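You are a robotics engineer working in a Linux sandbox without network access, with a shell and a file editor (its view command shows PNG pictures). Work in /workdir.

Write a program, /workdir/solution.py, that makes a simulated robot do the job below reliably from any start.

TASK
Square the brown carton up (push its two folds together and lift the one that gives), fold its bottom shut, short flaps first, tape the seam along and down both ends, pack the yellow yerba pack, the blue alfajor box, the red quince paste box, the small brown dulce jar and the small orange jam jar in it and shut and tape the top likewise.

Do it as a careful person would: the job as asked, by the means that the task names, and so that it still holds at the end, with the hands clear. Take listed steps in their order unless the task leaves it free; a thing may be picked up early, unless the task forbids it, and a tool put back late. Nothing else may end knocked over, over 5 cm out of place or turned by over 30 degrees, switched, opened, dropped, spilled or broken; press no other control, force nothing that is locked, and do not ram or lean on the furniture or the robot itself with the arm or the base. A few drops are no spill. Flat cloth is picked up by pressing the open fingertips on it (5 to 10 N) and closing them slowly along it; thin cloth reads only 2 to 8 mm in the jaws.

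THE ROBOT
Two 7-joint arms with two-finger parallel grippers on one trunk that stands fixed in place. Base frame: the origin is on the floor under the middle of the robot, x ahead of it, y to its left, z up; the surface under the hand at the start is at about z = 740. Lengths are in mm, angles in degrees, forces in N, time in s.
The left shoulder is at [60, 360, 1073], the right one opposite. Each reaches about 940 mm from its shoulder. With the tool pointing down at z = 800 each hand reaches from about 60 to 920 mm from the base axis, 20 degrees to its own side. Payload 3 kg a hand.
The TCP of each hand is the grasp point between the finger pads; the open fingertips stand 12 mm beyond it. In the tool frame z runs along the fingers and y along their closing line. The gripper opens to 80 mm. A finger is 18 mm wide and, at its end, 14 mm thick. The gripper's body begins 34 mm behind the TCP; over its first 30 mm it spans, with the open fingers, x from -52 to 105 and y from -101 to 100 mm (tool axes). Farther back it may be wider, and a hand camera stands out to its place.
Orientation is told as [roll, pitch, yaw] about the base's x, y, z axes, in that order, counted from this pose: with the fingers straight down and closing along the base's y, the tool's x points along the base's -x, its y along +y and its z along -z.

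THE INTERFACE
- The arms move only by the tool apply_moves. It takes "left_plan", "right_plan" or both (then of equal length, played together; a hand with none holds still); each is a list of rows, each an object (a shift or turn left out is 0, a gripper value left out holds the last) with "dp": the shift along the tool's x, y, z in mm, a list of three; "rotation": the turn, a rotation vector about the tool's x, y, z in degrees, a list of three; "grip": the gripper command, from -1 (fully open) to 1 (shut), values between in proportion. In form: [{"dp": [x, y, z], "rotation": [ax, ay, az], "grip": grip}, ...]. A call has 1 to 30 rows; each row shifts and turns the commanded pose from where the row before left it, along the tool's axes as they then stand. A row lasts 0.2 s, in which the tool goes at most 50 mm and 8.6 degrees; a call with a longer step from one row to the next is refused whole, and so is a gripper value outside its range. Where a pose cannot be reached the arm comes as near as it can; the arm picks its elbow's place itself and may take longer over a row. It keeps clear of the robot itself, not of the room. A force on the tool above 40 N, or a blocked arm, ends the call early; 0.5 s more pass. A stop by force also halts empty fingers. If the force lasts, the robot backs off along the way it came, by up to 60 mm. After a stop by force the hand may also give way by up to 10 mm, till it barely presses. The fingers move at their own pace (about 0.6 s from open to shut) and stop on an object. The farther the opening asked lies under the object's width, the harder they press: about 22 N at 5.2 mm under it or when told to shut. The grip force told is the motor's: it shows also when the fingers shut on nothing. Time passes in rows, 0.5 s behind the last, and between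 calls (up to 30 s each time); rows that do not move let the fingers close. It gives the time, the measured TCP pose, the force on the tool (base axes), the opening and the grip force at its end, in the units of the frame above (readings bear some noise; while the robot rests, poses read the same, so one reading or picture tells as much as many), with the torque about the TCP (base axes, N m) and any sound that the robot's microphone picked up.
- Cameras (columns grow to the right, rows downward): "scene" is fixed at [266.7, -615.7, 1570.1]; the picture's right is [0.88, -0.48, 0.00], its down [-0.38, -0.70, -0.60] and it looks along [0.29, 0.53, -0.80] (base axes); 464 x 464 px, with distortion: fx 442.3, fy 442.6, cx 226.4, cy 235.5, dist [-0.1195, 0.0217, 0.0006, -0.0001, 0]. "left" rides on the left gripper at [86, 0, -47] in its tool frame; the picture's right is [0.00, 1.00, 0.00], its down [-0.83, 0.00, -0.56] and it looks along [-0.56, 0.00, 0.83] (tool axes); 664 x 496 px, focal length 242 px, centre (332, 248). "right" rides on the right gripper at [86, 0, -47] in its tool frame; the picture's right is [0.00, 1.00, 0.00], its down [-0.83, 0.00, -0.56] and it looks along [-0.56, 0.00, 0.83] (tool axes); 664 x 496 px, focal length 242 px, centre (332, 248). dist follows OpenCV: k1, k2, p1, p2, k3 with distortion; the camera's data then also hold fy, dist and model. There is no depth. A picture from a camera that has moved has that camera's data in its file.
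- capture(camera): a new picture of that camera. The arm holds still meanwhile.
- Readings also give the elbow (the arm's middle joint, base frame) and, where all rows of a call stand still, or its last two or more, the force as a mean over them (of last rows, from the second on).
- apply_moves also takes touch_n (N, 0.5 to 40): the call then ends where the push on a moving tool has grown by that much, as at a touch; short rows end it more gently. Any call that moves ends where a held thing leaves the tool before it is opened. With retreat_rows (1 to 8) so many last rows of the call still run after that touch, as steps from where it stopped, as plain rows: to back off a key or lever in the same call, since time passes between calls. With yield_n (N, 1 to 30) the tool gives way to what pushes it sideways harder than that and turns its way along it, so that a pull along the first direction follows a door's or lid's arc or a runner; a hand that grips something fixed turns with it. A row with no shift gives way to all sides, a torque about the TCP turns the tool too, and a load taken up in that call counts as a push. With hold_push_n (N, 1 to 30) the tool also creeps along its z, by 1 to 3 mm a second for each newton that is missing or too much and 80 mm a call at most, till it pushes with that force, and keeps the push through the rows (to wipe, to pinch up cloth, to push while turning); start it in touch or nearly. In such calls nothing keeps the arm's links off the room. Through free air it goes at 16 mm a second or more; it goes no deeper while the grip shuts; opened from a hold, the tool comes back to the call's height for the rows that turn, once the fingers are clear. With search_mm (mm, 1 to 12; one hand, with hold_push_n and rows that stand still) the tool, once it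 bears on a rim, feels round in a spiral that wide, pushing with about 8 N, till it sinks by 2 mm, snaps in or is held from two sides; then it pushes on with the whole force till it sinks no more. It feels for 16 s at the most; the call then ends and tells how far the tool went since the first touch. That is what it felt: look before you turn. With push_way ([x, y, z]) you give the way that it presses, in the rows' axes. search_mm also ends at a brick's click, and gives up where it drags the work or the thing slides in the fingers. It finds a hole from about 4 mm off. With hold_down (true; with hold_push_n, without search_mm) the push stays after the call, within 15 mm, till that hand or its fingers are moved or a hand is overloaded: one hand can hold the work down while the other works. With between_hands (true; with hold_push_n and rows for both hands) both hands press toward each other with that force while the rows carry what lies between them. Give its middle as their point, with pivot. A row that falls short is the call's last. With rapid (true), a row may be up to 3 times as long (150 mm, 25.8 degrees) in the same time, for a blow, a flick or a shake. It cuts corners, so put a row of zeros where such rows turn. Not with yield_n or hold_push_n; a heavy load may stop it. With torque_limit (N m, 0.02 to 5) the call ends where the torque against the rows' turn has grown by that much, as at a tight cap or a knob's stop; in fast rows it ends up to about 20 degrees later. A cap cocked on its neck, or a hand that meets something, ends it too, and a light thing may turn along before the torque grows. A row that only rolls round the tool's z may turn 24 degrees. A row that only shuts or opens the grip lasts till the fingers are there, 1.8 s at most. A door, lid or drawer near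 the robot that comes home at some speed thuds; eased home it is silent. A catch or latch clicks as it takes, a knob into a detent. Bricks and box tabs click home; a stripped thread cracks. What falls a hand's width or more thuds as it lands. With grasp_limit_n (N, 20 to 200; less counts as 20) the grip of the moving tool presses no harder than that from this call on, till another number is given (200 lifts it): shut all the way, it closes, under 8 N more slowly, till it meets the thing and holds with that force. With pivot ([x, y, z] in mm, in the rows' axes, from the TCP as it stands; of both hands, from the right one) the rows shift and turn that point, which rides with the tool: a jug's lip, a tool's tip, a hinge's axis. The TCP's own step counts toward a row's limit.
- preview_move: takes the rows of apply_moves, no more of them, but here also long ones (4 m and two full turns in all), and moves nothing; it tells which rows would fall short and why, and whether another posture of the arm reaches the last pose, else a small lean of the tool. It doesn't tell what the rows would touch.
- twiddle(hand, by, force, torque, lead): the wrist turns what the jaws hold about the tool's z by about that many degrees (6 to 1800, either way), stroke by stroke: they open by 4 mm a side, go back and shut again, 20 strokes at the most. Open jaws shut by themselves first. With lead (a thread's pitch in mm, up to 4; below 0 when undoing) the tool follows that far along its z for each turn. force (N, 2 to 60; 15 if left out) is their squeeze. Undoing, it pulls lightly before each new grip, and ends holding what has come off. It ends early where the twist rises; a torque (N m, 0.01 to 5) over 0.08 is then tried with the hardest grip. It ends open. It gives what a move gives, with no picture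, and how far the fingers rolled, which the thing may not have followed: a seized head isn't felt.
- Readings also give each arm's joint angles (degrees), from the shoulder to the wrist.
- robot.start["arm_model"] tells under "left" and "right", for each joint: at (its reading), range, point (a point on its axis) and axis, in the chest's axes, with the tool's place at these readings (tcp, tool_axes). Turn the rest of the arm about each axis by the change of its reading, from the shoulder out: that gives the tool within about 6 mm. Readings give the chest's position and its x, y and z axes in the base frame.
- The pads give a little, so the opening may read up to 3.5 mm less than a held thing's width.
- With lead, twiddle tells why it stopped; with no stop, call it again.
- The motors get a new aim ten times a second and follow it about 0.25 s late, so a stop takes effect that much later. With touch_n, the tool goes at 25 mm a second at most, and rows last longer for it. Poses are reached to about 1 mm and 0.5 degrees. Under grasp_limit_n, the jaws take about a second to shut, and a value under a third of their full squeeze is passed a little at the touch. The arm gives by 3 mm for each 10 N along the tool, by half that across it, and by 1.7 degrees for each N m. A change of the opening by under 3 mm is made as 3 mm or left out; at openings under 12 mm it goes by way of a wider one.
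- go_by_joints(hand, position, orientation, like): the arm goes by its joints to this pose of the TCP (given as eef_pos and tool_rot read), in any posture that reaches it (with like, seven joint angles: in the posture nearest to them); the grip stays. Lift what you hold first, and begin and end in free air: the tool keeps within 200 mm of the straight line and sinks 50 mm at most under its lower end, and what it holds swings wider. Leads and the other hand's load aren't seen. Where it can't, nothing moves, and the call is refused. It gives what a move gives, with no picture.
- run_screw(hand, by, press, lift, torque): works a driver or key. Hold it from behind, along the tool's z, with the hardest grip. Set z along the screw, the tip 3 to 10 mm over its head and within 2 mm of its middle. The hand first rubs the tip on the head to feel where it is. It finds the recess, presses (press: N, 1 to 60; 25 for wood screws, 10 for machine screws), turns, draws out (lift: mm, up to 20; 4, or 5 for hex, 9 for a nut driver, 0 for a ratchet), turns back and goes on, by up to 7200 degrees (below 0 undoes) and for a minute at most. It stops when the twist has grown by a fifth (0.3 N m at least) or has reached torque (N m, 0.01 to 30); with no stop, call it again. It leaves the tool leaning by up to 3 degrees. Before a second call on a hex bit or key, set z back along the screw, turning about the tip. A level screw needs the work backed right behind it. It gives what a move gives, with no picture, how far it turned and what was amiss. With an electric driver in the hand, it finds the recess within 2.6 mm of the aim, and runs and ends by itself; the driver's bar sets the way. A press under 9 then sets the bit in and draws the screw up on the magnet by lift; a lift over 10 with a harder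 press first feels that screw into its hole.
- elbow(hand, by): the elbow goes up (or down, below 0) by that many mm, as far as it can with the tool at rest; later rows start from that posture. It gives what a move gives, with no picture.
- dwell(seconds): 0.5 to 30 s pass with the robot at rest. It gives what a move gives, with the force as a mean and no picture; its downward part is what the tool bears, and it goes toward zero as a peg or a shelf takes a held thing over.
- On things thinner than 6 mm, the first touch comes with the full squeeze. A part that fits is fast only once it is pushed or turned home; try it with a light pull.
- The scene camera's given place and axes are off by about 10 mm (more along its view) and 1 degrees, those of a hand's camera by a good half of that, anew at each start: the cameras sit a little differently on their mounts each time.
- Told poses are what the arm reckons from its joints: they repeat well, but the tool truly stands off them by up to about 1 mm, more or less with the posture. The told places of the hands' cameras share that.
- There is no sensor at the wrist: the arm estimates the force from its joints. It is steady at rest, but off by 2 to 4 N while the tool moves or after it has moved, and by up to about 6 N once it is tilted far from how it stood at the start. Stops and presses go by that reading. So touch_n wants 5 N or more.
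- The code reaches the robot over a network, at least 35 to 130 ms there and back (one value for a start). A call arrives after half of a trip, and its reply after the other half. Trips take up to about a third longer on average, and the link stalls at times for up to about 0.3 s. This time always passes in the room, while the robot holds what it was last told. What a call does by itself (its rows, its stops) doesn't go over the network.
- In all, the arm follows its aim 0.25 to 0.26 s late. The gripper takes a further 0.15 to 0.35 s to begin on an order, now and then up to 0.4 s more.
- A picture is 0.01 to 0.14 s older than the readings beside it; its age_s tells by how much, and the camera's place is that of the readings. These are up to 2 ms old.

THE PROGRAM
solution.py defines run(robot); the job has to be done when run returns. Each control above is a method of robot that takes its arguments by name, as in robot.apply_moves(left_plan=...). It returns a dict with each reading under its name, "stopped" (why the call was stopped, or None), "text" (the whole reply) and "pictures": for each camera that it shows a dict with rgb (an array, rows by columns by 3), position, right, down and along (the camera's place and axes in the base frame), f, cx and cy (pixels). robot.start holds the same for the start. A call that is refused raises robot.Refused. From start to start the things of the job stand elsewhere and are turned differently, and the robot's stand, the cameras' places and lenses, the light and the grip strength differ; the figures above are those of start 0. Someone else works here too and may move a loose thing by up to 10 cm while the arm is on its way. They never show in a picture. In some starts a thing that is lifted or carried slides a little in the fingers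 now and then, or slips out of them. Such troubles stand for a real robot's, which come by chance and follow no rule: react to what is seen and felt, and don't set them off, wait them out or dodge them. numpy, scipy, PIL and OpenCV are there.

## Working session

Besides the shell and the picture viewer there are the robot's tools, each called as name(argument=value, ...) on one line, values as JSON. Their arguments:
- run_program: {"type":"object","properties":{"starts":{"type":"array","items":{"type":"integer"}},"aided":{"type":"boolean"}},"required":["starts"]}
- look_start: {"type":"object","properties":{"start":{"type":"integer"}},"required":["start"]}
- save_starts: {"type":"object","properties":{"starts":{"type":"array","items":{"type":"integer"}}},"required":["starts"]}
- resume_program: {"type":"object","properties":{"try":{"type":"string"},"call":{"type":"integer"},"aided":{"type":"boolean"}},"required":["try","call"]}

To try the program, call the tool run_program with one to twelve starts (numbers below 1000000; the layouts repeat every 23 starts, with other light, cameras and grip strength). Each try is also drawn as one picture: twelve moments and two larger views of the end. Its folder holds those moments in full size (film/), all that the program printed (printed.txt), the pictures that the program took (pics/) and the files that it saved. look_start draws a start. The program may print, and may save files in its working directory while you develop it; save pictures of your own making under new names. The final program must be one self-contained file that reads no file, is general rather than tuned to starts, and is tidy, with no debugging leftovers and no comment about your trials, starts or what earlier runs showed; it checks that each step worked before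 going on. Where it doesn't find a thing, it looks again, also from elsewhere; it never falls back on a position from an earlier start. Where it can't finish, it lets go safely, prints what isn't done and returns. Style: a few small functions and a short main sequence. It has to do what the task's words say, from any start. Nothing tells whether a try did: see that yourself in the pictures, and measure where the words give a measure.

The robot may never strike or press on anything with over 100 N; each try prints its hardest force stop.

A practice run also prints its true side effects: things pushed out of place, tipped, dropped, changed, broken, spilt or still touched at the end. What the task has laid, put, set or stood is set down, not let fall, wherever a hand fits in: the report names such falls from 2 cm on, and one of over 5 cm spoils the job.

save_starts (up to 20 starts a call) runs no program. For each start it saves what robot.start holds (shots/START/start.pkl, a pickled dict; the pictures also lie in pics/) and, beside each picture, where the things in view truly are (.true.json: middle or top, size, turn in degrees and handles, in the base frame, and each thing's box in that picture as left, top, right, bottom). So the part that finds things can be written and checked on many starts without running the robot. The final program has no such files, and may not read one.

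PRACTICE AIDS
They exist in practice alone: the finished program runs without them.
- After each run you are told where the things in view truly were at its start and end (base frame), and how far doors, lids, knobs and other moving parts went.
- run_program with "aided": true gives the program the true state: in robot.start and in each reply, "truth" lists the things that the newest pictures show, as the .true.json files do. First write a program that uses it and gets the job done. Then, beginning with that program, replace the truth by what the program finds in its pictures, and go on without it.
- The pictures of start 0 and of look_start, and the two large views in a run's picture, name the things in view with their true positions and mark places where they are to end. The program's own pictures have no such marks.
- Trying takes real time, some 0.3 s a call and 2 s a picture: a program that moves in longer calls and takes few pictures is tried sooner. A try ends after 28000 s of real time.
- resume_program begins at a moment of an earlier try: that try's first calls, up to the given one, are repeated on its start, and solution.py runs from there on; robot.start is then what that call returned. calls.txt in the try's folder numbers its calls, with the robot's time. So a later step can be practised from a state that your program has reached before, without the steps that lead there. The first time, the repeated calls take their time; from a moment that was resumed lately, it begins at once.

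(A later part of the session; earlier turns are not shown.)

```bash
cd /workdir/dev; cat src/a_base.py
```

```text
"""Squares a flat carton, shuts and tapes its bottom, packs five goods in it, and shuts and tapes its top.

The things are found by fitting models of them to the hand cameras' pictures. Each step is a set of strokes in the
carton's frame; a model of the arms chooses the site and the postures for them, and the way there. STEPS, at the
end, lists the job. Every step checks its result, and is tried again if that is wanting.
"""
import re

import cv2
import numpy as np
from scipy.optimize import least_squares
from scipy.spatial.transform import Rotation

HANDS = ('left', 'right')


class Trouble(Exception):
    """A step did not work."""


def require(condition, complaint):
    if not condition:
        raise Trouble(complaint)


# ---------------------------------------------------------------- poses (4 x 4, mm and degrees)

def shift(x=0.0, y=0.0, z=0.0):
    pose = np.eye(4)
    pose[:3, 3] = x, y, z
    return pose


def spin(vector):
    pose = np.eye(4)
    pose[:3, :3] = Rotation.from_rotvec(vector, degrees=True).as_matrix()
    return pose


def rx(a): return spin([a, 0, 0])
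def ry(a): return spin([0, a, 0])
def rz(a): return spin([0, 0, a])
def sin(a): return np.sin(np.radians(a))
def cos(a): return np.cos(np.radians(a))
def inv(pose): return np.linalg.inv(pose)
def norm(v): return np.linalg.norm(v, axis=-1)
def unit(v): return v / norm(v)[..., None]
def dot(a, b): return (a * b).sum(-1)
def wrap(a, period=360): return (a + period / 2) % period - period / 2
def heading(pose): return np.degrees(np.arctan2(pose[1, 0], pose[0, 0]))
def rotvec(pose): return Rotation.from_matrix(pose[:3, :3]).as_rotvec(degrees=True)
def apply(pose, points): return np.asarray(points, float) @ pose[:3, :3].T + pose[:3, 3]
def place(x, y, z, yaw): return shift(x, y, z) @ rz(yaw)
def raised(pose, height): return shift(0, 0, height) @ pose
def apart(a, b): return norm(a[:3, 3] - b[:3, 3]) + 2 * norm(rotvec(inv(a) @ b))


DOWN = ry(180)                      # fingers down, closing along y, camera towards -x
MIRROR = np.diag([1.0, -1.0, 1.0, 1.0])


def blend(a, b, f):
    pose = a @ spin(f * rotvec(inv(a) @ b))
    pose[:3, 3] = a[:3, 3] + f * (b[:3, 3] - a[:3, 3])
    return pose


def refine(plan, step, turn):
    """Splits the legs of a plan {hand: poses} evenly, for all its hands alike."""
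    out = {hand: [poses[0]] for hand, poses in plan.items()}
    for k in range(1, len(next(iter(plan.values())))):
        legs = [inv(poses[k - 1]) @ poses[k] for poses in plan.values()]
        n = int(max(max(norm(leg[:3, 3]) / step, norm(rotvec(leg)) / turn) for leg in legs)) + 1
        for hand, poses in plan.items():
            out[hand] += [blend(poses[k - 1], poses[k], i / n) for i in range(1, n + 1)]
    return out


def pair(frames, poses):
    """The left hand takes these poses in these frames, the right one their mirror images."""
    frames = frames if isinstance(frames, list) else [frames] * len(poses)
    return {'left': [f @ p for f, p in zip(frames, poses)],
            'right': [f @ MIRROR @ p @ MIRROR for f, p in zip(frames, poses)]}


def part(plan, start, stop=None):
    return {hand: poses[start:stop] for hand, poses in plan.items()}


def at(frame, strokes):
    """Puts strokes, which are pairs of a step length and a plan, into a frame."""
    return [(step, {hand: [frame @ pose for pose in poses] for hand, poses in plan.items()}) for step, plan in strokes]


def joined(strokes):
    """All poses of the strokes, as one plan."""
    plan = {hand: [pose for _, plan in strokes for pose in plan.get(hand, ())] for hand in HANDS}
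    return {hand: poses for hand, poses in plan.items() if poses}


# ---------------------------------------------------------------- the arms

SHOULDER = np.array([60.0, -360.0, 1073.0])         # of the right arm; the left is its mirror image
LOW = np.array([-164, -99, -164, 6, -164, -33, -209.0])
HIGH = np.array([164, 99, 164, 174, 164, 179, 119.0])
AXES = [2, 1, 2, 1, 2, 1, 2]                        # of the joints, each in its own frame
OFFSETS = (0, 0), (0, 0), (0, 0), (82.5, 316), (-82.5, 384), (0, 0), (-88, 207)     # x and z from the joint before
# balls (x, y, z, radius) that cover the arm, each in the frame of a joint, and those of the hand in the tool's frame
ARM_LINKS = [0, 0, 2, 2, 3, 3, 4, 4, 4, 4, 4, 5, 5]
ARM_BALLS = np.array([(0, 80, 0, 75), (0, -80, 0, 75), (0, 0, 156, 62), (0, 0, 236, 62), (0, 50, 0, 62),
                      (0, -50, 0, 62), (0, 0, -320, 58), (0, 0, -250, 58), (2, 62, -158, 38), (2, 64, -85, 46),
                      (2, 78, 0, 53), (0, -24, -19, 52), (-81, 0, -36, 48)], float)
HAND_BALLS = np.array([(0, 0, -193, 46), (0, 0, -132, 45), (86, 0, -70, 21), (50, 0, -88, 14), (-35, 0, -62, 18),
                       *((0, y, z, 24) for y in (-78, -39, 0, 39, 78) for z in (-57, -85)),
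                       *((0, y, -8, 18) for y in (-40, 0, 40))], float)
ELBOW, FOREARM, HAND = 4, 8, len(ARM_BALLS)         # where these parts begin among all the balls


def other_hand(hand):
    return HANDS[hand == 'left']


def sided(hand, pose):
    """Mirrors a pose of the left hand into one of the right hand, and back."""
    return MIRROR @ pose @ MIRROR if hand == 'left' else pose


def joint_frames(q):
    """The frames of the right arm's joints for rows of joint angles; the last one is the tool's."""
    frames = [shift(*SHOULDER)]
    for axis, (x, z), c, s in zip(AXES, OFFSETS, cos(q.T), sin(q.T)):
        step, a, b = np.tile(shift(x, 0, z), (len(q), 1, 1)), (axis + 1) % 3, (axis + 2) % 3
        step[:, a, a], step[:, a, b], step[:, b, a], step[:, b, b] = c, -s, s, c
        frames.append(frames[-1] @ step)
    return np.stack(frames[1:], 1)


def postures(hand, pose):
    """The joint angles that reach a pose, for many values of the last joint."""
    def angle(a, b, axis): return np.degrees(np.arctan2(dot(np.cross(a, b), axis), dot(a, b)))
    x, y, z, p = sided(hand, pose)[:3].T
    q7 = np.arange(LOW[6] + 1, HIGH[6], 3.0)
    offset = np.outer(cos(q7), x) - np.outer(sin(q7), y)
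    a6 = np.cross(z, offset)
    reach = p - 207 * z + 88 * offset - SHOULDER
    r, upper, fore = norm(reach), np.hypot(316, 82.5), np.hypot(384, 82.5)
    bend1, bend2 = np.arctan2(82.5, 316), np.arctan2(82.5, 384)
    found = []
    with np.errstate(invalid='ignore'):
        q4 = 180 + np.degrees(bend1 + bend2 - np.arccos((upper ** 2 + fore ** 2 - r ** 2) / (2 * upper * fore)))
        along = unit(reach - a6 * dot(reach, a6)[:, None])
        c = np.cos(np.arccos((fore ** 2 + r ** 2 - upper ** 2) / (2 * fore * r)) + bend2) * r / dot(reach, along)
        for sign in (1, -1):
            a5 = along * c[:, None] + sign * np.cross(a6, along) * np.sqrt(1 - c * c)[:, None]
            a4 = unit(np.cross(reach, a5))
            a3 = a5 * cos(q4)[:, None] - np.cross(a4, a5) * sin(q4)[:, None]
            for front in (1, -1):
                q1 = np.degrees(np.arctan2(front * a3[:, 1], front * a3[:, 0]))
                a2 = np.column_stack([-sin(q1), cos(q1), 0 * q1])
                found.append(np.column_stack([q1, front * np.degrees(np.arccos(a3[:, 2])), angle(a2, a4, a3), q4,
                                              angle(a4, a6, a5), angle(a5, z[None], a6), q7]))
        q = np.vstack(found)
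        return q[((q > LOW) & (q < HIGH)).all(1) & (np.abs(q[:, 0]) < 115)]


def joint_courses(hand, q, poses):
    """How the arm follows poses from rows of joint angles: with the least motion, shying from the joints' ends."""
    course = []
    for pose in poses:
        goal = sided(hand, pose)
        for shyness in (0.5, 0):
            frames = joint_frames(q)
            tool, axes = frames[:, -1], frames[:, range(7), :3, AXES].swapaxes(0, 1)
            rates = np.dstack([np.radians(np.cross(axes, tool[:, None, :3, 3] - frames[..., :3, 3])), axes])
            turn = np.degrees(np.cross(tool[:, :3, :3], goal[:3, :3], axis=-2).sum(-1)) / 2
            push = shyness * (np.clip(q, LOW + 16, HIGH - 16) - q)
            error = np.hstack([goal[:3, 3] - tool[:, :3, 3], turn]) - (push[..., None] * rates).sum(1)
            weights = np.linalg.solve(rates.swapaxes(1, 2) @ rates + 1e-4 * np.eye(6), error[..., None])
            q = q + push + (rates @ weights)[..., 0]
        course.append(q)
    return np.stack(course, 1)


def balls(hand, q, load=()):
    """Balls that cover an arm, its hand and the load, for any array of postures: centres and radii."""
    local = np.vstack([ARM_BALLS, HAND_BALLS, *load])
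    frames = joint_frames(q.reshape(-1, 7))[:, ARM_LINKS + [6] * (len(local) - HAND)]
    side = np.array([1, -1 if hand == 'left' else 1, 1])
    local[HAND:, :3] *= side
    centres = (frames[..., :3, :3] @ local[:, :3, None])[..., 0] + frames[..., :3, 3]
    return (centres * side).reshape(*q.shape[:-1], -1, 3), local[:, 3]


def ball_gaps(centres, radii, others, sizes):
    """The gaps between each of some balls and each of the others."""
    squares = dot(centres, centres)[..., None] + dot(others, others)[..., None, :]
    return np.sqrt(np.abs(squares - 2 * centres @ others.swapaxes(-1, -2))) - radii[:, None] - sizes


def shoulder_gap(centres, radii):
    """How near an arm comes to its own shoulder."""
    return ball_gaps(centres[..., FOREARM:, :], radii[FOREARM:], centres[..., :2, :], radii[:2]).min((-2, -1))


def block(pose, xs, ys, zs, pad=0):
    """An obstacle: a box in the given frame, padded all round."""
    low, high = np.array([xs, ys, zs], float).T
    return inv(pose @ shift(*(low + high) / 2)), (high - low) / 2, pad


def clearance(points, radii, blocks):
    """The least gap between each row of balls and the obstacles."""
    columns = points.reshape(-1, 3).T.copy()
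    gap = np.full(columns.shape[1], 1e3)
    for to_local, half, pad in blocks:
        d = np.abs(to_local[:3, :3] @ columns + to_local[:3, 3:]) - half[:, None]
        gap = np.minimum(gap, np.sqrt((np.maximum(d, 0) ** 2).sum(0)) + np.minimum(d.max(0), 0) - pad)
    return (gap.reshape(points.shape[:-1]) - radii).min(-1)


BODY = [block(np.eye(4), (-200, 140), (-450, 450), (0, 760)),
        *(block(np.eye(4), (60, 60), (y, y), (740, 1073), 115) for y in (-360, 360))]


def timeline(strokes):
    """The poses of the hands side by side; a hand that has no part in a stroke waits."""
    line = {hand: poses[:1] for hand, poses in joined(strokes).items()}
    for _, plan in strokes:
        for hand, poses in line.items():
            poses += plan.get(hand, poses[-1:] * len(next(iter(plan.values()))))
    return refine(line, 60, 12)


def rate_courses(hand, courses, poses, blocks):
    """For each course of an arm: its margin to joint ends, jerks and obstacles, its awkwardness, and its balls."""
    centres, radii = balls(hand, courses)
    short = norm(centres[:, :, HAND] - [apply(pose, HAND_BALLS[0, :3]) for pose in poses])
    elbow = centres[:, :, ELBOW:ELBOW + 2, 2].mean(2)
    jerk = np.abs(np.diff(courses, axis=1, prepend=courses[:, :1])).max(2)
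    margins = [np.minimum(courses - LOW, HIGH - courses).min(2), courses[..., 3] - 35, 36 - 0.8 * jerk,
               (elbow - 1000) / 4, 40 - 4 * short, 2 * shoulder_gap(centres, radii) - 14,
               clearance(centres[:, :, ELBOW:HAND], radii[ELBOW:HAND], blocks + BODY) - 8]
    cost = (1400 - elbow.mean(1)) / 60 + 0.01 * np.abs(courses[..., :3]).sum(2).mean(1)
    return np.min(margins, (0, 2)), cost, centres, radii


def best_courses(strokes, blocks, now=None, kept=()):
    """The arms' postures along strokes with the widest margin, also to each other: (margin, {hand: postures}).

    Only the first posture can be chosen, and not even that for the kept hands, which go on from where they are now.
    """
    courses, rated, chosen = {}, {}, {}
    for hand, poses in timeline(strokes).items():
        starts = now[hand][None] if hand in kept else postures(hand, poses[0])
        if not len(starts):
            return -99, {}
        courses[hand] = joint_courses(hand, starts[::len(starts) // 60 + 1], poses)
        rated[hand] = rate_courses(hand, courses[hand], poses, blocks)
    margins = {}
    for hand in list(courses) * len(courses):
        (margin, cost, centres, radii), other = rated[hand], other_hand(hand)
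        if other in chosen:
            gaps = ball_gaps(centres, radii, rated[other][2][chosen[other]], radii)
            gaps[..., HAND:, HAND:] = 99            # how near the hands come is the strokes' own affair
            margin = np.minimum(margin, gaps.min((1, 2, 3)) - 12)
        if now:
            cost = cost + 0.012 * np.abs(courses[hand][:, 0] - now[hand]).max(1)
        chosen[hand] = (np.minimum(margin, 17 + margin / 10) - cost).argmax()
        margins[hand] = margin[chosen[hand]]
    return min(margins.values()), {hand: courses[hand][k] for hand, k in chosen.items()}


def margin_of(hand, poses, blocks=()):
    """How easily one arm follows these poses; below zero it cannot."""
    return best_courses([(40, {hand: poses})], list(blocks))[0]


def swept(poses, local):
    """The balls that ride with a frame, at all of its poses."""
    return np.vstack([np.column_stack([apply(pose, local[:, :3]), local[:, 3]]) for pose in poses])


def least_gap(spheres, blocks):
    return clearance(spheres[:, :3], spheres[:, 3], blocks)


OUTWARD = {'left': np.array([0, 40, 15]), 'right': np.array([0, -40, 15])}


class Rig:
    """The robot: readings, straight moves and planned travel."""

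    def __init__(self, robot):
        self.robot = robot
        self.load = {hand: () for hand in HANDS}
        self.read(robot.start)
        self.aim = dict(self.pose)

    def read(self, reply):
        self.reply = reply
        self.pose = {hand: shift(*reply[hand + '_eef_pos']) @ rz(yaw) @ ry(pitch) @ rx(roll) @ DOWN
                     for hand in HANDS for roll, pitch, yaw in [reply[hand + '_tool_rot']]}
        self.q, self.force, self.opening = ({hand: np.array(reply[f'{hand}_{key}'], float) for hand in HANDS}
                                            for key in ('joint angles', 'wrist_force', 'opening'))
        return reply

    def move(self, plan, step=40, **options):
        """Follows {hand: poses} in straight legs. Returns what was heard; a touch (touch_n) ends it early."""
        heard, hitches, turn = '', 0, np.clip(step / 4, 2, 7)
        while any(plan.values()):
            path = refine({hand: [self.aim[hand], *poses] for hand, poses in plan.items()}, step, turn)
            rows, plan = {}, part(path, 31)
            for hand, poses in part(path, 0, 31).items():
                legs = [inv(a) @ b for a, b in zip(poses, poses[1:])]
                rows[hand + '_plan'] = [{'dp': leg[:3, 3].tolist(), 'rotation': rotvec(leg).tolist()} for leg in legs]
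                self.aim[hand] = poses[-1]
            reply = self.read(self.robot.apply_moves(**rows, **options))
            heard += ''.join(line for line in reply['text'].splitlines() if line.startswith('heard'))
            errors = [inv(self.aim[hand]) @ self.pose[hand] for hand in plan]
            if reply['stopped'] or any(norm(e[:3, 3]) > 18 or norm(rotvec(e)) > 8 for e in errors):
                self.aim = dict(self.pose)
                hitch = re.search(r'row (\d+).*blocked', reply['stopped'] or '')
                if hitch and hitches < 2:           # an arm that is slow in changing its posture also counts as blocked
                    plan, hitches = part(path, int(hitch[1])), hitches + 1
                elif reply['stopped'] and 'touch_n' in options:
                    break
                else:
                    raise Trouble(reply['stopped'] or 'an arm fell short of its aim')
        return heard

    def feel(self, plan, step, force=10):
        """Moves gently, where nothing should be met."""
        self.move(plan, step, touch_n=force)
        require(not self.reply['stopped'], self.reply['stopped'])

    def follow(self, strokes):
        return ''.join(self.move(plan, step) for step, plan in strokes)

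    def nudge(self, hand, offset, step=40):
        """Shifts a hand along the base's axes, as far as its arm reaches."""
        try:
            self.move({hand: [shift(*offset) @ self.pose[hand]]}, step)
        except Trouble:
            require(not self.reply['stopped'], self.reply['stopped'])

    def grip(self, hands, opening, limit=200):
        rows = {hand + '_plan': [{'grip': float(np.clip(1 - opening / 40, -1, 1))}] for hand in hands}
        self.read(self.robot.apply_moves(**rows, grasp_limit_n=limit))

    def rest(self, seconds):
        self.read(self.robot.dwell(seconds=seconds))

    def gaps(self, hand, q, blocks=()):
        """The least gaps to the obstacles and to the other arm, for rows of joint angles."""
        other = other_hand(hand)
        centres, radii = balls(hand, q, self.load[hand])
        between = ball_gaps(centres, radii, *balls(other, self.q[other], self.load[other]))
        around = clearance(centres[:, ELBOW:], radii[ELBOW:], [*blocks, *BODY])
        return np.minimum(around, shoulder_gap(centres, radii) + 15), between.min((1, 2))

    def route(self, hand, goal, blocks, distance):
        """Joint angles along a free way to the goal, if there is one: two trees grow towards each other."""
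        start, rng = self.q[hand], np.random.default_rng(distance)
        ends = list(zip((start, goal), *self.gaps(hand, np.array([start, goal]), blocks)))

        def advance(a, b):
            way = np.linspace(a, b, int(np.abs(b - a).max() / 2.5) + 2)
            need = np.min([np.array(gaps)[:, None] - 3 + np.abs(way - end).max(1) / 2 for end, *gaps in ends], 0)
            free = (np.array(self.gaps(hand, way, blocks)) > np.minimum(need, [[35], [distance]])).all(0)
            return b if free.all() else way[max(free.argmin() - 2, 0)]

        trees = [[start]], [[goal]]
        for attempt in range(1500):
            target = start + (goal - start) * rng.random() + rng.normal(0, min(attempt, 10 + attempt / 20), 7)
            target = np.clip(target, LOW + 8, HIGH - 8)
            for tree in trees[::-1] if attempt % 2 else trees:
                path = tree[norm(np.array([p[-1] for p in tree]) - target).argmin()]
                target = advance(path[-1], target)
                tree.append(path + [target])
            if norm(trees[0][-1][-1] - trees[1][-1][-1]) == 0:
                stops, way = trees[0][-1][1:] + trees[1][-1][-2::-1], [start]
                while stops:
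                    k = max([0] + [k for k, stop in enumerate(stops) if advance(way[-1], stop) is stop])
                    way += list(np.linspace(way[-1], stops[k], int(np.abs(stops[k] - way[-1]).max() / 35) + 2)[1:])
                    stops = stops[k + 1:]
                return way[1:]
        return []

    def step_aside(self, hand, course, distance):
        """Takes a hand up and outwards till its arm is that far from these postures of the other arm."""
        for _ in range(5):
            if self.gaps(other_hand(hand), course)[1].min() < distance:
                self.nudge(hand, OUTWARD[hand])

    def go_near(self, hand, q, pose, blocks):
        """Goes by the joints to a pose in the given posture, or as near to it as the other arm allows."""
        stops = joint_courses(hand, q[None], [shift(*k * OUTWARD[hand]) @ pose for k in range(7)])[0]
        for distance, nearest in ((45, 0), (70, 2), (95, 4)):
            self.step_aside(hand, self.q[other_hand(hand)][None], distance)
            goal = stops[max(np.argmax(self.gaps(hand, stops)[1] > distance), nearest)]
            way = self.route(hand, goal, blocks, distance)
            if way and all(self.hop(hand, stop) for stop in way):
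                return
        raise Trouble(f'the {hand} arm finds no free way')

    def go_straight(self, hand, strokes, blocks, work):
        """Goes to where the strokes begin without a change of posture, if that suits them and the way is free."""
        ends = self.aim[hand], joined(strokes)[hand][0]
        for top in (0, *(max(end[2, 3] for end in ends) + extra for extra in (0, 70))):
            stops = [raised(end, max(top - end[2, 3], 0)) for end in ends] + [ends[1]]
            way = refine({hand: [ends[0], *stops]}, 30, 8)
            margin, courses = best_courses([(40, way)], blocks, self.q, [hand])
            course, gaps = courses[hand], self.gaps(hand, courses[hand], blocks)[0]
            margin = min(margin, best_courses(strokes, work, {**self.q, hand: course[-1]}, [hand])[0])
            if margin > 2 and gaps.min() > min(gaps[0], gaps[-1], 25) - 5:
                self.step_aside(other_hand(hand), course, 45)
                if self.gaps(hand, course)[1].min() > 25:
                    self.move({hand: stops}, 30)
                    return True
        return False

    def travel(self, strokes, blocks, work=None, kept=(), then=()):
        """Goes round the blocks to where the strokes begin.

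        The postures suit the strokes, the blocks at work and, if they can, the strokes that are to follow then.
        """
        work, plan = blocks if work is None else work, joined(strokes)
        there = [hand for hand in plan
                 if hand in kept or (self.load[hand] and self.go_straight(hand, strokes, blocks, work))]
        for kept, wanted, enough in ((there, then, 3), (there, (), -8), (kept, (), -8)):
            margin, courses = best_courses([*strokes, *wanted], work, self.q, kept)
            if margin > enough:
                break
        require(margin > -8, 'a place is out of reach')
        for hand, poses in timeline(strokes).items():
            if other_hand(hand) not in plan:
                self.step_aside(other_hand(hand), courses[hand][:len(poses)], 45)
        first = {hand: poses[:1] for hand, poses in plan.items() if hand not in kept}
        for hand, (pose,) in first.items():
            self.go_near(hand, courses[hand][0], pose, blocks)
        self.move(first)

    def hop(self, hand, q):
        """Goes by the joints to a posture. Returns whether the robot agreed to."""
        pose = sided(hand, joint_frames(q[None])[0, -1])
        r = (pose @ DOWN)[:3, :3]
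        yaw = np.degrees(np.arctan2(r[1, 0], r[0, 0]))
        r = rz(-yaw)[:3, :3] @ r
        angles = [np.degrees(np.arctan2(-r[1, 2], r[1, 1])), np.degrees(np.arctan2(-r[2, 0], r[0, 0])), yaw]
        try:
            reply = self.read(self.robot.go_by_joints(hand=hand, position=pose[:3, 3].tolist(),
                                                      orientation=[float(a) for a in angles], like=q.tolist()))
        except self.robot.Refused:
            return False
        self.aim[hand] = self.pose[hand] if reply['stopped'] else pose
        if reply['stopped']:
            raise Trouble(reply['stopped'])
        return True
```

```bash
cd /workdir/dev; cat src/d_scene.py; sed -n 1,130p src/f_steps.py; sed -n '520,$p' src/f_steps.py
```

```text
# ---------------------------------------------------------------- knowing where things are

# places of the left and the right camera for looking round: x, y, z, yaw and pitch of the hand
LOOKOUTS = [((400, 200, 1250, 0, 15), (400, -300, 1250, 0, 15)),
            ((580, 20, 1200, 70, 0), (560, -600, 1200, 90, 10)),
            ((580, 200, 1170, 0, 15), (500, -600, 1170, 0, 15)),
            ((600, 400, 1200, -90, 10), (540, -130, 1200, -70, 0)),
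            ((520, 100, 1180, -40, -10), (520, -400, 1180, 10, -12)),
            ((380, 180, 1130, -30, -10), (380, -330, 1130, 20, -10))]


class Scene:
    """The robot's idea of the table and of what is on it."""

    def __init__(self, rig):
        self.rig, self.cameras = rig, {hand: Camera() for hand in HANDS}
        self.things = {thing.name: thing for thing in inventory()}
        self.carton, self.gun = self.things['carton'], self.things['tape gun']
        self.edge, self.top = 250, TABLE + 220      # until it is surveyed, the table counts as full
        self.table = None                           # points all over its top
        self.begun = set()                          # the goods whose packing has been tried
        self.held = {}                              # hand: the thing, the hand's poses at and over it, and its width

    def others(self, *left_out):
        return [thing for thing in self.things.values() if thing.on_table and thing not in left_out]

    def blocks(self, *left_out, table=True):
        top = [block(np.eye(4), (self.edge, 1400), (-1100, 600), (600, self.top))]
        return top * table + [block(*extent) for thing in self.others(*left_out) for extent in thing.boxes()]

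    def look(self, hand):
        """A picture from a hand's camera, with its own fingers and the other arm masked."""
        rig, other = self.rig, other_hand(hand)
        view = View(self.cameras[hand], rig.robot.capture(camera=hand)['pictures'][hand])
        gap = rig.opening[hand] / 2
        own = [np.vstack([box((-11, 11), side * (gap + np.array([-3, 17])), [14]),
                          box((-13, 15), side * (gap + np.array([-3, 30])), [-38])]) for side in (-1, 1)]
        centres, radii = balls(other, rig.q[other], rig.load[other])
        view.mask_robot([apply(rig.pose[hand], points) for points in own + [box((-20, 0), (-100, 100), (-36, -34))]],
                        np.column_stack([centres, radii + 12]))
        return view

    def look_round(self):
        views = []
        for places in LOOKOUTS:
            poses = [place(x, y, z, yaw) @ ry(pitch) @ DOWN @ shift(-86, 0, 47) for x, y, z, yaw, pitch in places]
            self.rig.travel([(40, {hand: [pose] for hand, pose in zip(HANDS, poses)})], self.blocks())
            views += [self.look(hand) for hand in HANDS]
        return views

    def survey(self):
        """Calibrates the cameras, and finds the table's edges and all things."""
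        self.rig.grip(HANDS, 80)
        views = self.look_round()
        calibrate(views, list(self.cameras.values()))
        self.edge = 120 + table_edge(views, place(120, -200, TABLE, 0))
        left = 600 - table_edge(views, place(650, 600, TABLE, -90))
        self.table = box(range(self.edge, self.edge + 800, 6), range(left - 1200, left, 6), [TABLE])
        half_hidden = [thing for thing in self.things.values() if not self.recognise(thing, views)]
        for thing in half_hidden:
            self.find(thing, views)
        self.top = TABLE

    def watch(self, thing, hands=HANDS, turn=0):
        """Pictures of a thing from above and from the side of each hand."""
        x, y, z = thing.middle()
        wide, height, plan = thing is self.carton, max(2 * z - TABLE + 90, TABLE + 320), {}
        for hand in hands:
            yaw = {'left': -110, 'right': 70}[hand] * wide + turn
            poses = [place(x, y, height, yaw + aside) @ shift(-60 - 170 * wide - back) @ ry(-15 * wide) @ DOWN
                     for back in (0, 100) for aside in (0, 20, -20, 40, -40, 60, -60)]
            plan[hand] = [next((pose for pose in poses if margin_of(hand, [pose], self.blocks()) > 12), poses[0])]
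        self.approach([(40, plan)], 80)
        return [self.look(hand) for hand in hands]

    def spot(self, thing, views, anywhere):
        """Fits a thing to the views, leaving out what other things hide."""
        for view in views:
            def distance(item): return norm(item.middle() - view.pose[:3, 3])
            screens = [other for other in self.others(thing) if other.middle()[2] > TABLE + 12
                       and (anywhere or distance(other) < distance(thing))]
            corners = [apply(frame, box(*spans)) for other in screens for frame, *spans in other.boxes()]
            view.hidden = view.robot | view.cover(corners)
        area, guess = self.table[:, :2] if anywhere else None, np.eye(4) if thing.pose is None else thing.pose
        pose, shape, quality = locate(views, thing.colour, thing.model, guess, thing.shape, area, thing.turn)
        doubt = 0 if thing.pose is None else norm((pose - guess)[:2, 3]) / 2500     # things seldom get far
        return pose if thing.turn else shift(*pose[:3, 3]), shape, quality - doubt

    def recognise(self, thing, views):
        """Brings a thing's place and shape up to date, if the views show it well enough. Returns whether they do."""
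        found = [] if thing.pose is None else [self.spot(thing, views, False)]
        if not found or found[0][2] < 0.6:
            found.append(self.spot(thing, views, True))
        pose, shape, quality = max(found, key=lambda result: result[2])
        shown = quality > (0.25 if thing.name == 'leaflet' else 0.45)
        if shown:
            thing.pose, thing.shape, thing.on_table = pose, shape, True
        return shown

    def find(self, thing, views=None, hands=HANDS):
        """Recognises a thing, looking again from elsewhere if need be. Returns the views."""
        for turn in (0, 30, -30, None):
            if turn != 0 or not views:
                views = self.look_round() if thing.pose is None or turn is None else self.watch(thing, hands, turn)
            if self.recognise(thing, views):
                return views
        raise Trouble(f'the {thing.name} is not to be found')

    def identify(self, forms):
        """Looks round for a thing that may have fallen. Returns the form that it has now, and the views."""
        name, views, fits = forms[0].name, self.look_round(), []
        before = self.things[name]
        before.on_table = False
        for view in views:                          # the floor has the colours of the jars and the gun
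            view.robot = view.robot | (1 - view.cover([self.table]))
        for form in forms:
            form.pose = before.pose
            fits.append((*self.spot(form, views, True), form))
        pose, _, quality, form = max(fits, key=lambda found: found[2])
        require(quality > 0.3, f'the {name} is not to be found')
        self.things[name], form.pose, form.on_table = form, pose, True
        return form, views

    def expect(self, pose=None, model=None, shape=None):
        """Looks for the carton as a step should have left it. Returns the views."""
        carton = self.carton
        before = carton.pose, carton.model, carton.shape
        after = [old if new is None else new for old, new in zip(before, (pose, model, shape))]
        carton.pose, carton.model, carton.shape = after
        try:
            return self.find(carton)
        except Trouble:
            carton.pose, carton.model, carton.shape = before
            raise

    def approach(self, strokes, opening, *touched, kept=(), then=()):
        """Takes the hands round everything to where the strokes begin; empty ones are set to the opening."""
        empty = [hand for hand in joined(strokes) if hand not in (*kept, *self.held)]
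        if empty:
            self.rig.grip(empty, opening)
        self.rig.travel(strokes, self.blocks(), self.blocks(*touched), kept, then)

    def reach(self, strokes, opening):
        """Approaches the carton, and makes sure that it has not been moved meanwhile."""
        carton, seen = self.carton, self.carton.pose
        self.approach(strokes, opening, carton)
        views = [self.look(hand) for hand in HANDS]
        pose, _, quality = self.spot(carton, views, False)
        if quality < 0.4:
            pose, _, quality = self.spot(carton, views, True)
        if quality > 0.4 and apart(pose, seen) > 12:
            self.find(carton)
            require(apart(carton.pose, seen) < 8, 'the carton has been moved')
            self.approach(strokes, opening, carton)

    def choose_site(self, places, costs, tasks, spheres, slide=None):
        """The best of the places (x, y, yaw) for tasks in the carton's frame: clear of all things, and in reach."""
        def margins(site):
            if slide is not None:
                way = [blend(self.carton.pose, site, f) for f in np.linspace(0, 1, 9)]
                gaps = [least_gap(swept([pose], slide), things) for pose in way]
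                yield 30 + 3 * (min(gaps) - min(gaps[0], 10))
            for k, strokes in enumerate(list(tasks)):       # the task that turned a place down last is tried first
                tasks.insert(0, tasks.pop(k))
                yield 1.5 * best_courses(at(site, strokes), everything)[0] + 3

        things, everything = self.blocks(self.carton, table=False) + BODY[1:], self.blocks(self.carton)
        spheres = np.vstack([spheres] + [swept(poses, HAND_BALLS) for task in tasks for poses in joined(task).values()])
        sites = [place(x, y, TABLE, yaw) for x, y, yaw in places]
        hopes = np.array([min(least_gap(swept([site], spheres), things), 30) for site in sites]) - costs
        best, chosen = -999, None
        for k in np.argsort(-hopes):
            value = hopes[k]
            for margin in margins(sites[k]) if value > best else ():
                value = min(value, margin - costs[k])
                if value <= best:
                    break
            if value > best:
                best, chosen = value, sites[k]
        return chosen


# ---------------------------------------------------------------- the steps

def scatter(xs, ys, yaws):
    """Places (x, y, yaw) to choose from, within these ranges."""
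    return np.random.default_rng(0).uniform(*np.array([xs, ys, yaws]).T, (1200, 3))


def ease(scene, strokes, thing):
    """How much room strokes on a thing leave the arms and the hands; 14 is ample."""
    blocks, hands = scene.blocks(thing), np.vstack([swept(poses, HAND_BALLS) for poses in joined(strokes).values()])
    return min(best_courses(strokes, blocks)[0], least_gap(hands, blocks), 14)


def easiest(scene, choices, thing):
    return max(choices, key=lambda strokes: ease(scene, strokes, thing))


def squaring_site(scene):
    """Where the flat carton can be opened and taken up; the place where it lies is preferred."""
    here = np.array([*scene.carton.pose[:2, 3], heading(scene.carton.pose)])
    places = np.vstack([here, scatter((max(scene.edge + 70, 420), 700), (-330, -50), (-30, 30))])
    costs = 0.03 * norm((places - here) * [1, 1, 3]) + 8 * (np.arange(len(places)) > 0)
    costs += 0.1 * np.maximum(510 - places[:, 0], 0)
    tube = shift(0, -slid(90))
    room = np.vstack([swept([shift(0, -slid(a))], skin(tube_parts(a)[:1])) for a in (2, 135)])
    tasks = [squaring_strokes(0), standing_up_strokes(tube, 80, tube @ rz(90))[:4]]
    return scene.choose_site(places, costs, tasks, room, skin(tube_parts(2)[:1]))


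def make_room(scene):
    """Drags the flat carton to where it can be squared."""
    for _ in range(3):
        site = squaring_site(scene)
        if apart(site, scene.carton.pose) < 8:
            return
        strokes = drag_strokes(scene.carton.pose, site)
        scene.reach(strokes, 80)
        scene.rig.follow(strokes[:2])
        scene.rig.move(strokes[2][1], strokes[2][0], hold_push_n=11)
        scene.rig.follow(strokes[3:])
        scene.expect(site)


def square(scene):
    rig, carton = scene.rig, scene.carton
    scene.expect()
    if carton.shape[0] < 10:
        make_room(scene)
    if carton.shape[0] < 68:
        start = carton.shape[0] * (carton.shape[0] > 10)
        strokes = at(carton.pose, squaring_strokes(start))
        scene.reach(strokes, 80)
        rig.grip(['left'], 50)
        rig.follow(strokes[:4])
        rig.move(strokes[4][1], strokes[4][0], touch_n=8)
        rig.follow(strokes[5:])
        scene.expect(carton.pose @ shift(0, slid(start) - slid(90)), shape=(80,))
    require(68 <= carton.shape[0] < 110, 'the carton has not stayed square')


def carry(scene, strokes, opening):
    """Makes turning strokes, once the hands feel the carton between them."""
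    rig = scene.rig
    scene.reach(strokes, opening)
    rig.follow(strokes[:2])
    free = rig.force['left'] - rig.force['right']
    rig.follow(strokes[2:3])
    require(norm(rig.force['left'] - rig.force['right'] - free) > 6, 'the hands do not hold the carton')
    rig.follow(strokes[3:])


def stand_up(scene):
    carton = scene.carton
    places = scatter((max(scene.edge + 100, 450), 650), (-260, -80), (70, 100))
    costs = 0.03 * norm((places - [530, -170, 85]) * [1, 1, 3]) + 0.3 * np.maximum(scene.edge + 135 - places[:, 0], 0)
    tasks = [standing_up_strokes(rz(-90), 90, np.eye(4))[4:], bottom_ends_strokes()]
    site = scene.choose_site(places, costs, tasks, np.array([[0, 0, z, 150] for z in (30, 130)]))
    carry(scene, standing_up_strokes(carton.pose, carton.shape[0], site), 70)
    scene.expect(site, standing(BOTTOM_UP), (0, 0, 0, 0))


def edge_contrast(views, pose, yaw):
    """The step in brightness where the free edge of a short bottom flap lies once it is folded in."""
    flaps = [pose @ rz(yaw) @ shift(0, 122, BOTTOM_UP - 3) @ rx(angle) for angle in range(70, 111, 2)]
    points = np.array([apply(flap, box(range(-40, 41, 10), [0], (75, 87))) for flap in flaps])
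    light = np.log([pick(view.smooth, view.project(points)).sum(-1) + 0.03 for view in views])
    return np.median(light[..., ::2] - light[..., 1::2], -1).min(0).max()


def fold_bottom_ends(scene):
    carton = scene.carton
    strokes = at(carton.pose, bottom_ends_strokes())
    scene.reach(strokes, 80)
    scene.rig.follow(strokes)
    views = scene.expect(shape=(0, 0, 86, 86))
    contrast = min(edge_contrast(views, carton.pose, yaw) for yaw in (-90, 90))
    require(contrast > 0.25, 'a short bottom flap has not stayed down')
    carton.shape = *carton.shape[:2], 86, 86


def working_site(scene, height):
    """Where the upper flaps can be worked; the seam points at the right shoulder, which keeps the arms apart."""
    def bearing(places): return np.degrees(np.arctan2(places[:, 1] - SHOULDER[1], places[:, 0] - SHOULDER[0]))
    carton = scene.carton
    places = scatter((max(scene.edge + 102, 390), max(scene.edge + 140, 590)), (-300, -40), (-12, 22))
    places[:, 2] += bearing(places)
    places[0] = *carton.pose[:2, 3], heading(carton.pose)
    costs = 0.02 * norm(places[:, :2] - [520, -160]) + 0.15 * np.maximum(scene.edge + 145 - places[:, 0], 0)
    costs += 0.03 * np.maximum(places[:, 2] - bearing(places) - 5, 0) ** 2 + 4 * (np.arange(len(places)) > 0)
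    tasks = [taping_strokes(height)]
    if height == BOTTOM_UP:
        tasks, flaps = tasks + [bottom_sides_strokes()], (0, 0, 0, 0)
    else:
        sides, flaps = top_sides_strokes(), (-70, -70, 0, 0)
        tasks += [spreading_strokes(), top_ends_strokes() + sides[2:5:2], sides[:2],
                  *(packing_strokes(scene.things[name], PACKING[name][1][0]) for name in GOODS)]
        boxes = [thing for thing in scene.others() if thing.name in list(GOODS)[:3]]
        grasps = [block(thing.pose, (-35, 35), (-108, 108), (0, 300)) for thing in boxes]
        walls = skin([box((-126, 126), (-128, 128), [100])])
        costs -= [min(least_gap(swept([place(x, y, TABLE, yaw)], walls), grasps), 0) / 2 for x, y, yaw in places]
    guns = swept([pose @ inv(GUN_GRASP) for pose in joined(tasks[0])['right']], GUN_BALLS)
    room = np.vstack([guns, skin(standing(UPRIGHT)(*flaps))])
    return scene.choose_site(places, costs, tasks, room, skin(carton.model(*carton.shape)[:1]))


def slide(scene, height):
    """Brings the standing carton to its working site."""
    rig, carton = scene.rig, scene.carton
    ends, sides = at(carton.pose, top_ends_strokes()), at(carton.pose, top_sides_strokes())
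    scene.reach(ends + sides[2:5:2], 80)
    rig.follow(ends)
    scene.approach([(20, {'left': [rig.aim['left']]})] + sides, 50, carton, kept=['left'])
    rig.follow(sides[:4])
    rig.grip(['left'], 50)
    rig.follow(sides[4:])
    scene.expect(shape=(50, 50, 60, 60))
    require(min(carton.shape[:2]) > 25, 'a long top flap has not stayed folded')


STEPS = [('look round', Scene.survey), ('square the carton', square), ('stand it bottom up', stand_up),
         ('fold the short bottom flaps', fold_bottom_ends), ('slide it round', slide, BOTTOM_UP),
         ('fold the long bottom flaps', fold_bottom_sides), ('tape the bottom', tape, BOTTOM_UP),
         ('set it straight', shift_for_flip), ('turn it upright', flip),
         ('slide it into reach', slide, UPRIGHT), ('open the top', spread),
         *((f'pack the {name}', pack, name) for name in GOODS), ('shut the top', fold_top),
         ('tape the top', tape, UPRIGHT)]


def let_go(scene):
    """Puts back what the hands still hold, and takes them up from the work."""
    rig = scene.rig
    rig.rest(1)
    for hand in HANDS:
        if hand in scene.held and rig.opening[hand] < scene.held[hand][2] - 6:
            release(scene, hand)
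        if hand not in scene.held:
            rig.grip([hand], max(rig.opening[hand] + 10, 30))
            rig.nudge(hand, -20 * rig.pose[hand][:3, 2], 10)
    for hand in HANDS:
        rig.nudge(hand, (0, 0, np.clip(TABLE + 300 - rig.pose[hand][2, 3], 0, 200)), 15)
    for hand in list(scene.held):
        put_back(scene, hand)


def succeeds(scene, name, step, *details):
    """Tries a step up to seven times; after a failure the hands let go and the carton is looked at anew."""
    for attempt in range(7):
        try:
            if attempt:
                let_go(scene)
            if attempt and scene.carton.on_table:
                scene.expect()
            step(scene, *details)
            return True
        except (Trouble, scene.rig.robot.Refused) as trouble:
            print(f'Trying to {name}: {trouble}.')
    return False


def run(robot):
    scene = Scene(Rig(robot))
    for k, step in enumerate(STEPS):
        if not succeeds(scene, *step):
            succeeds(scene, 'let go', let_go)
            print('Not done:', ', '.join(name for name, *_ in STEPS[k:]))
            return
    print('The carton is packed and taped.')
```

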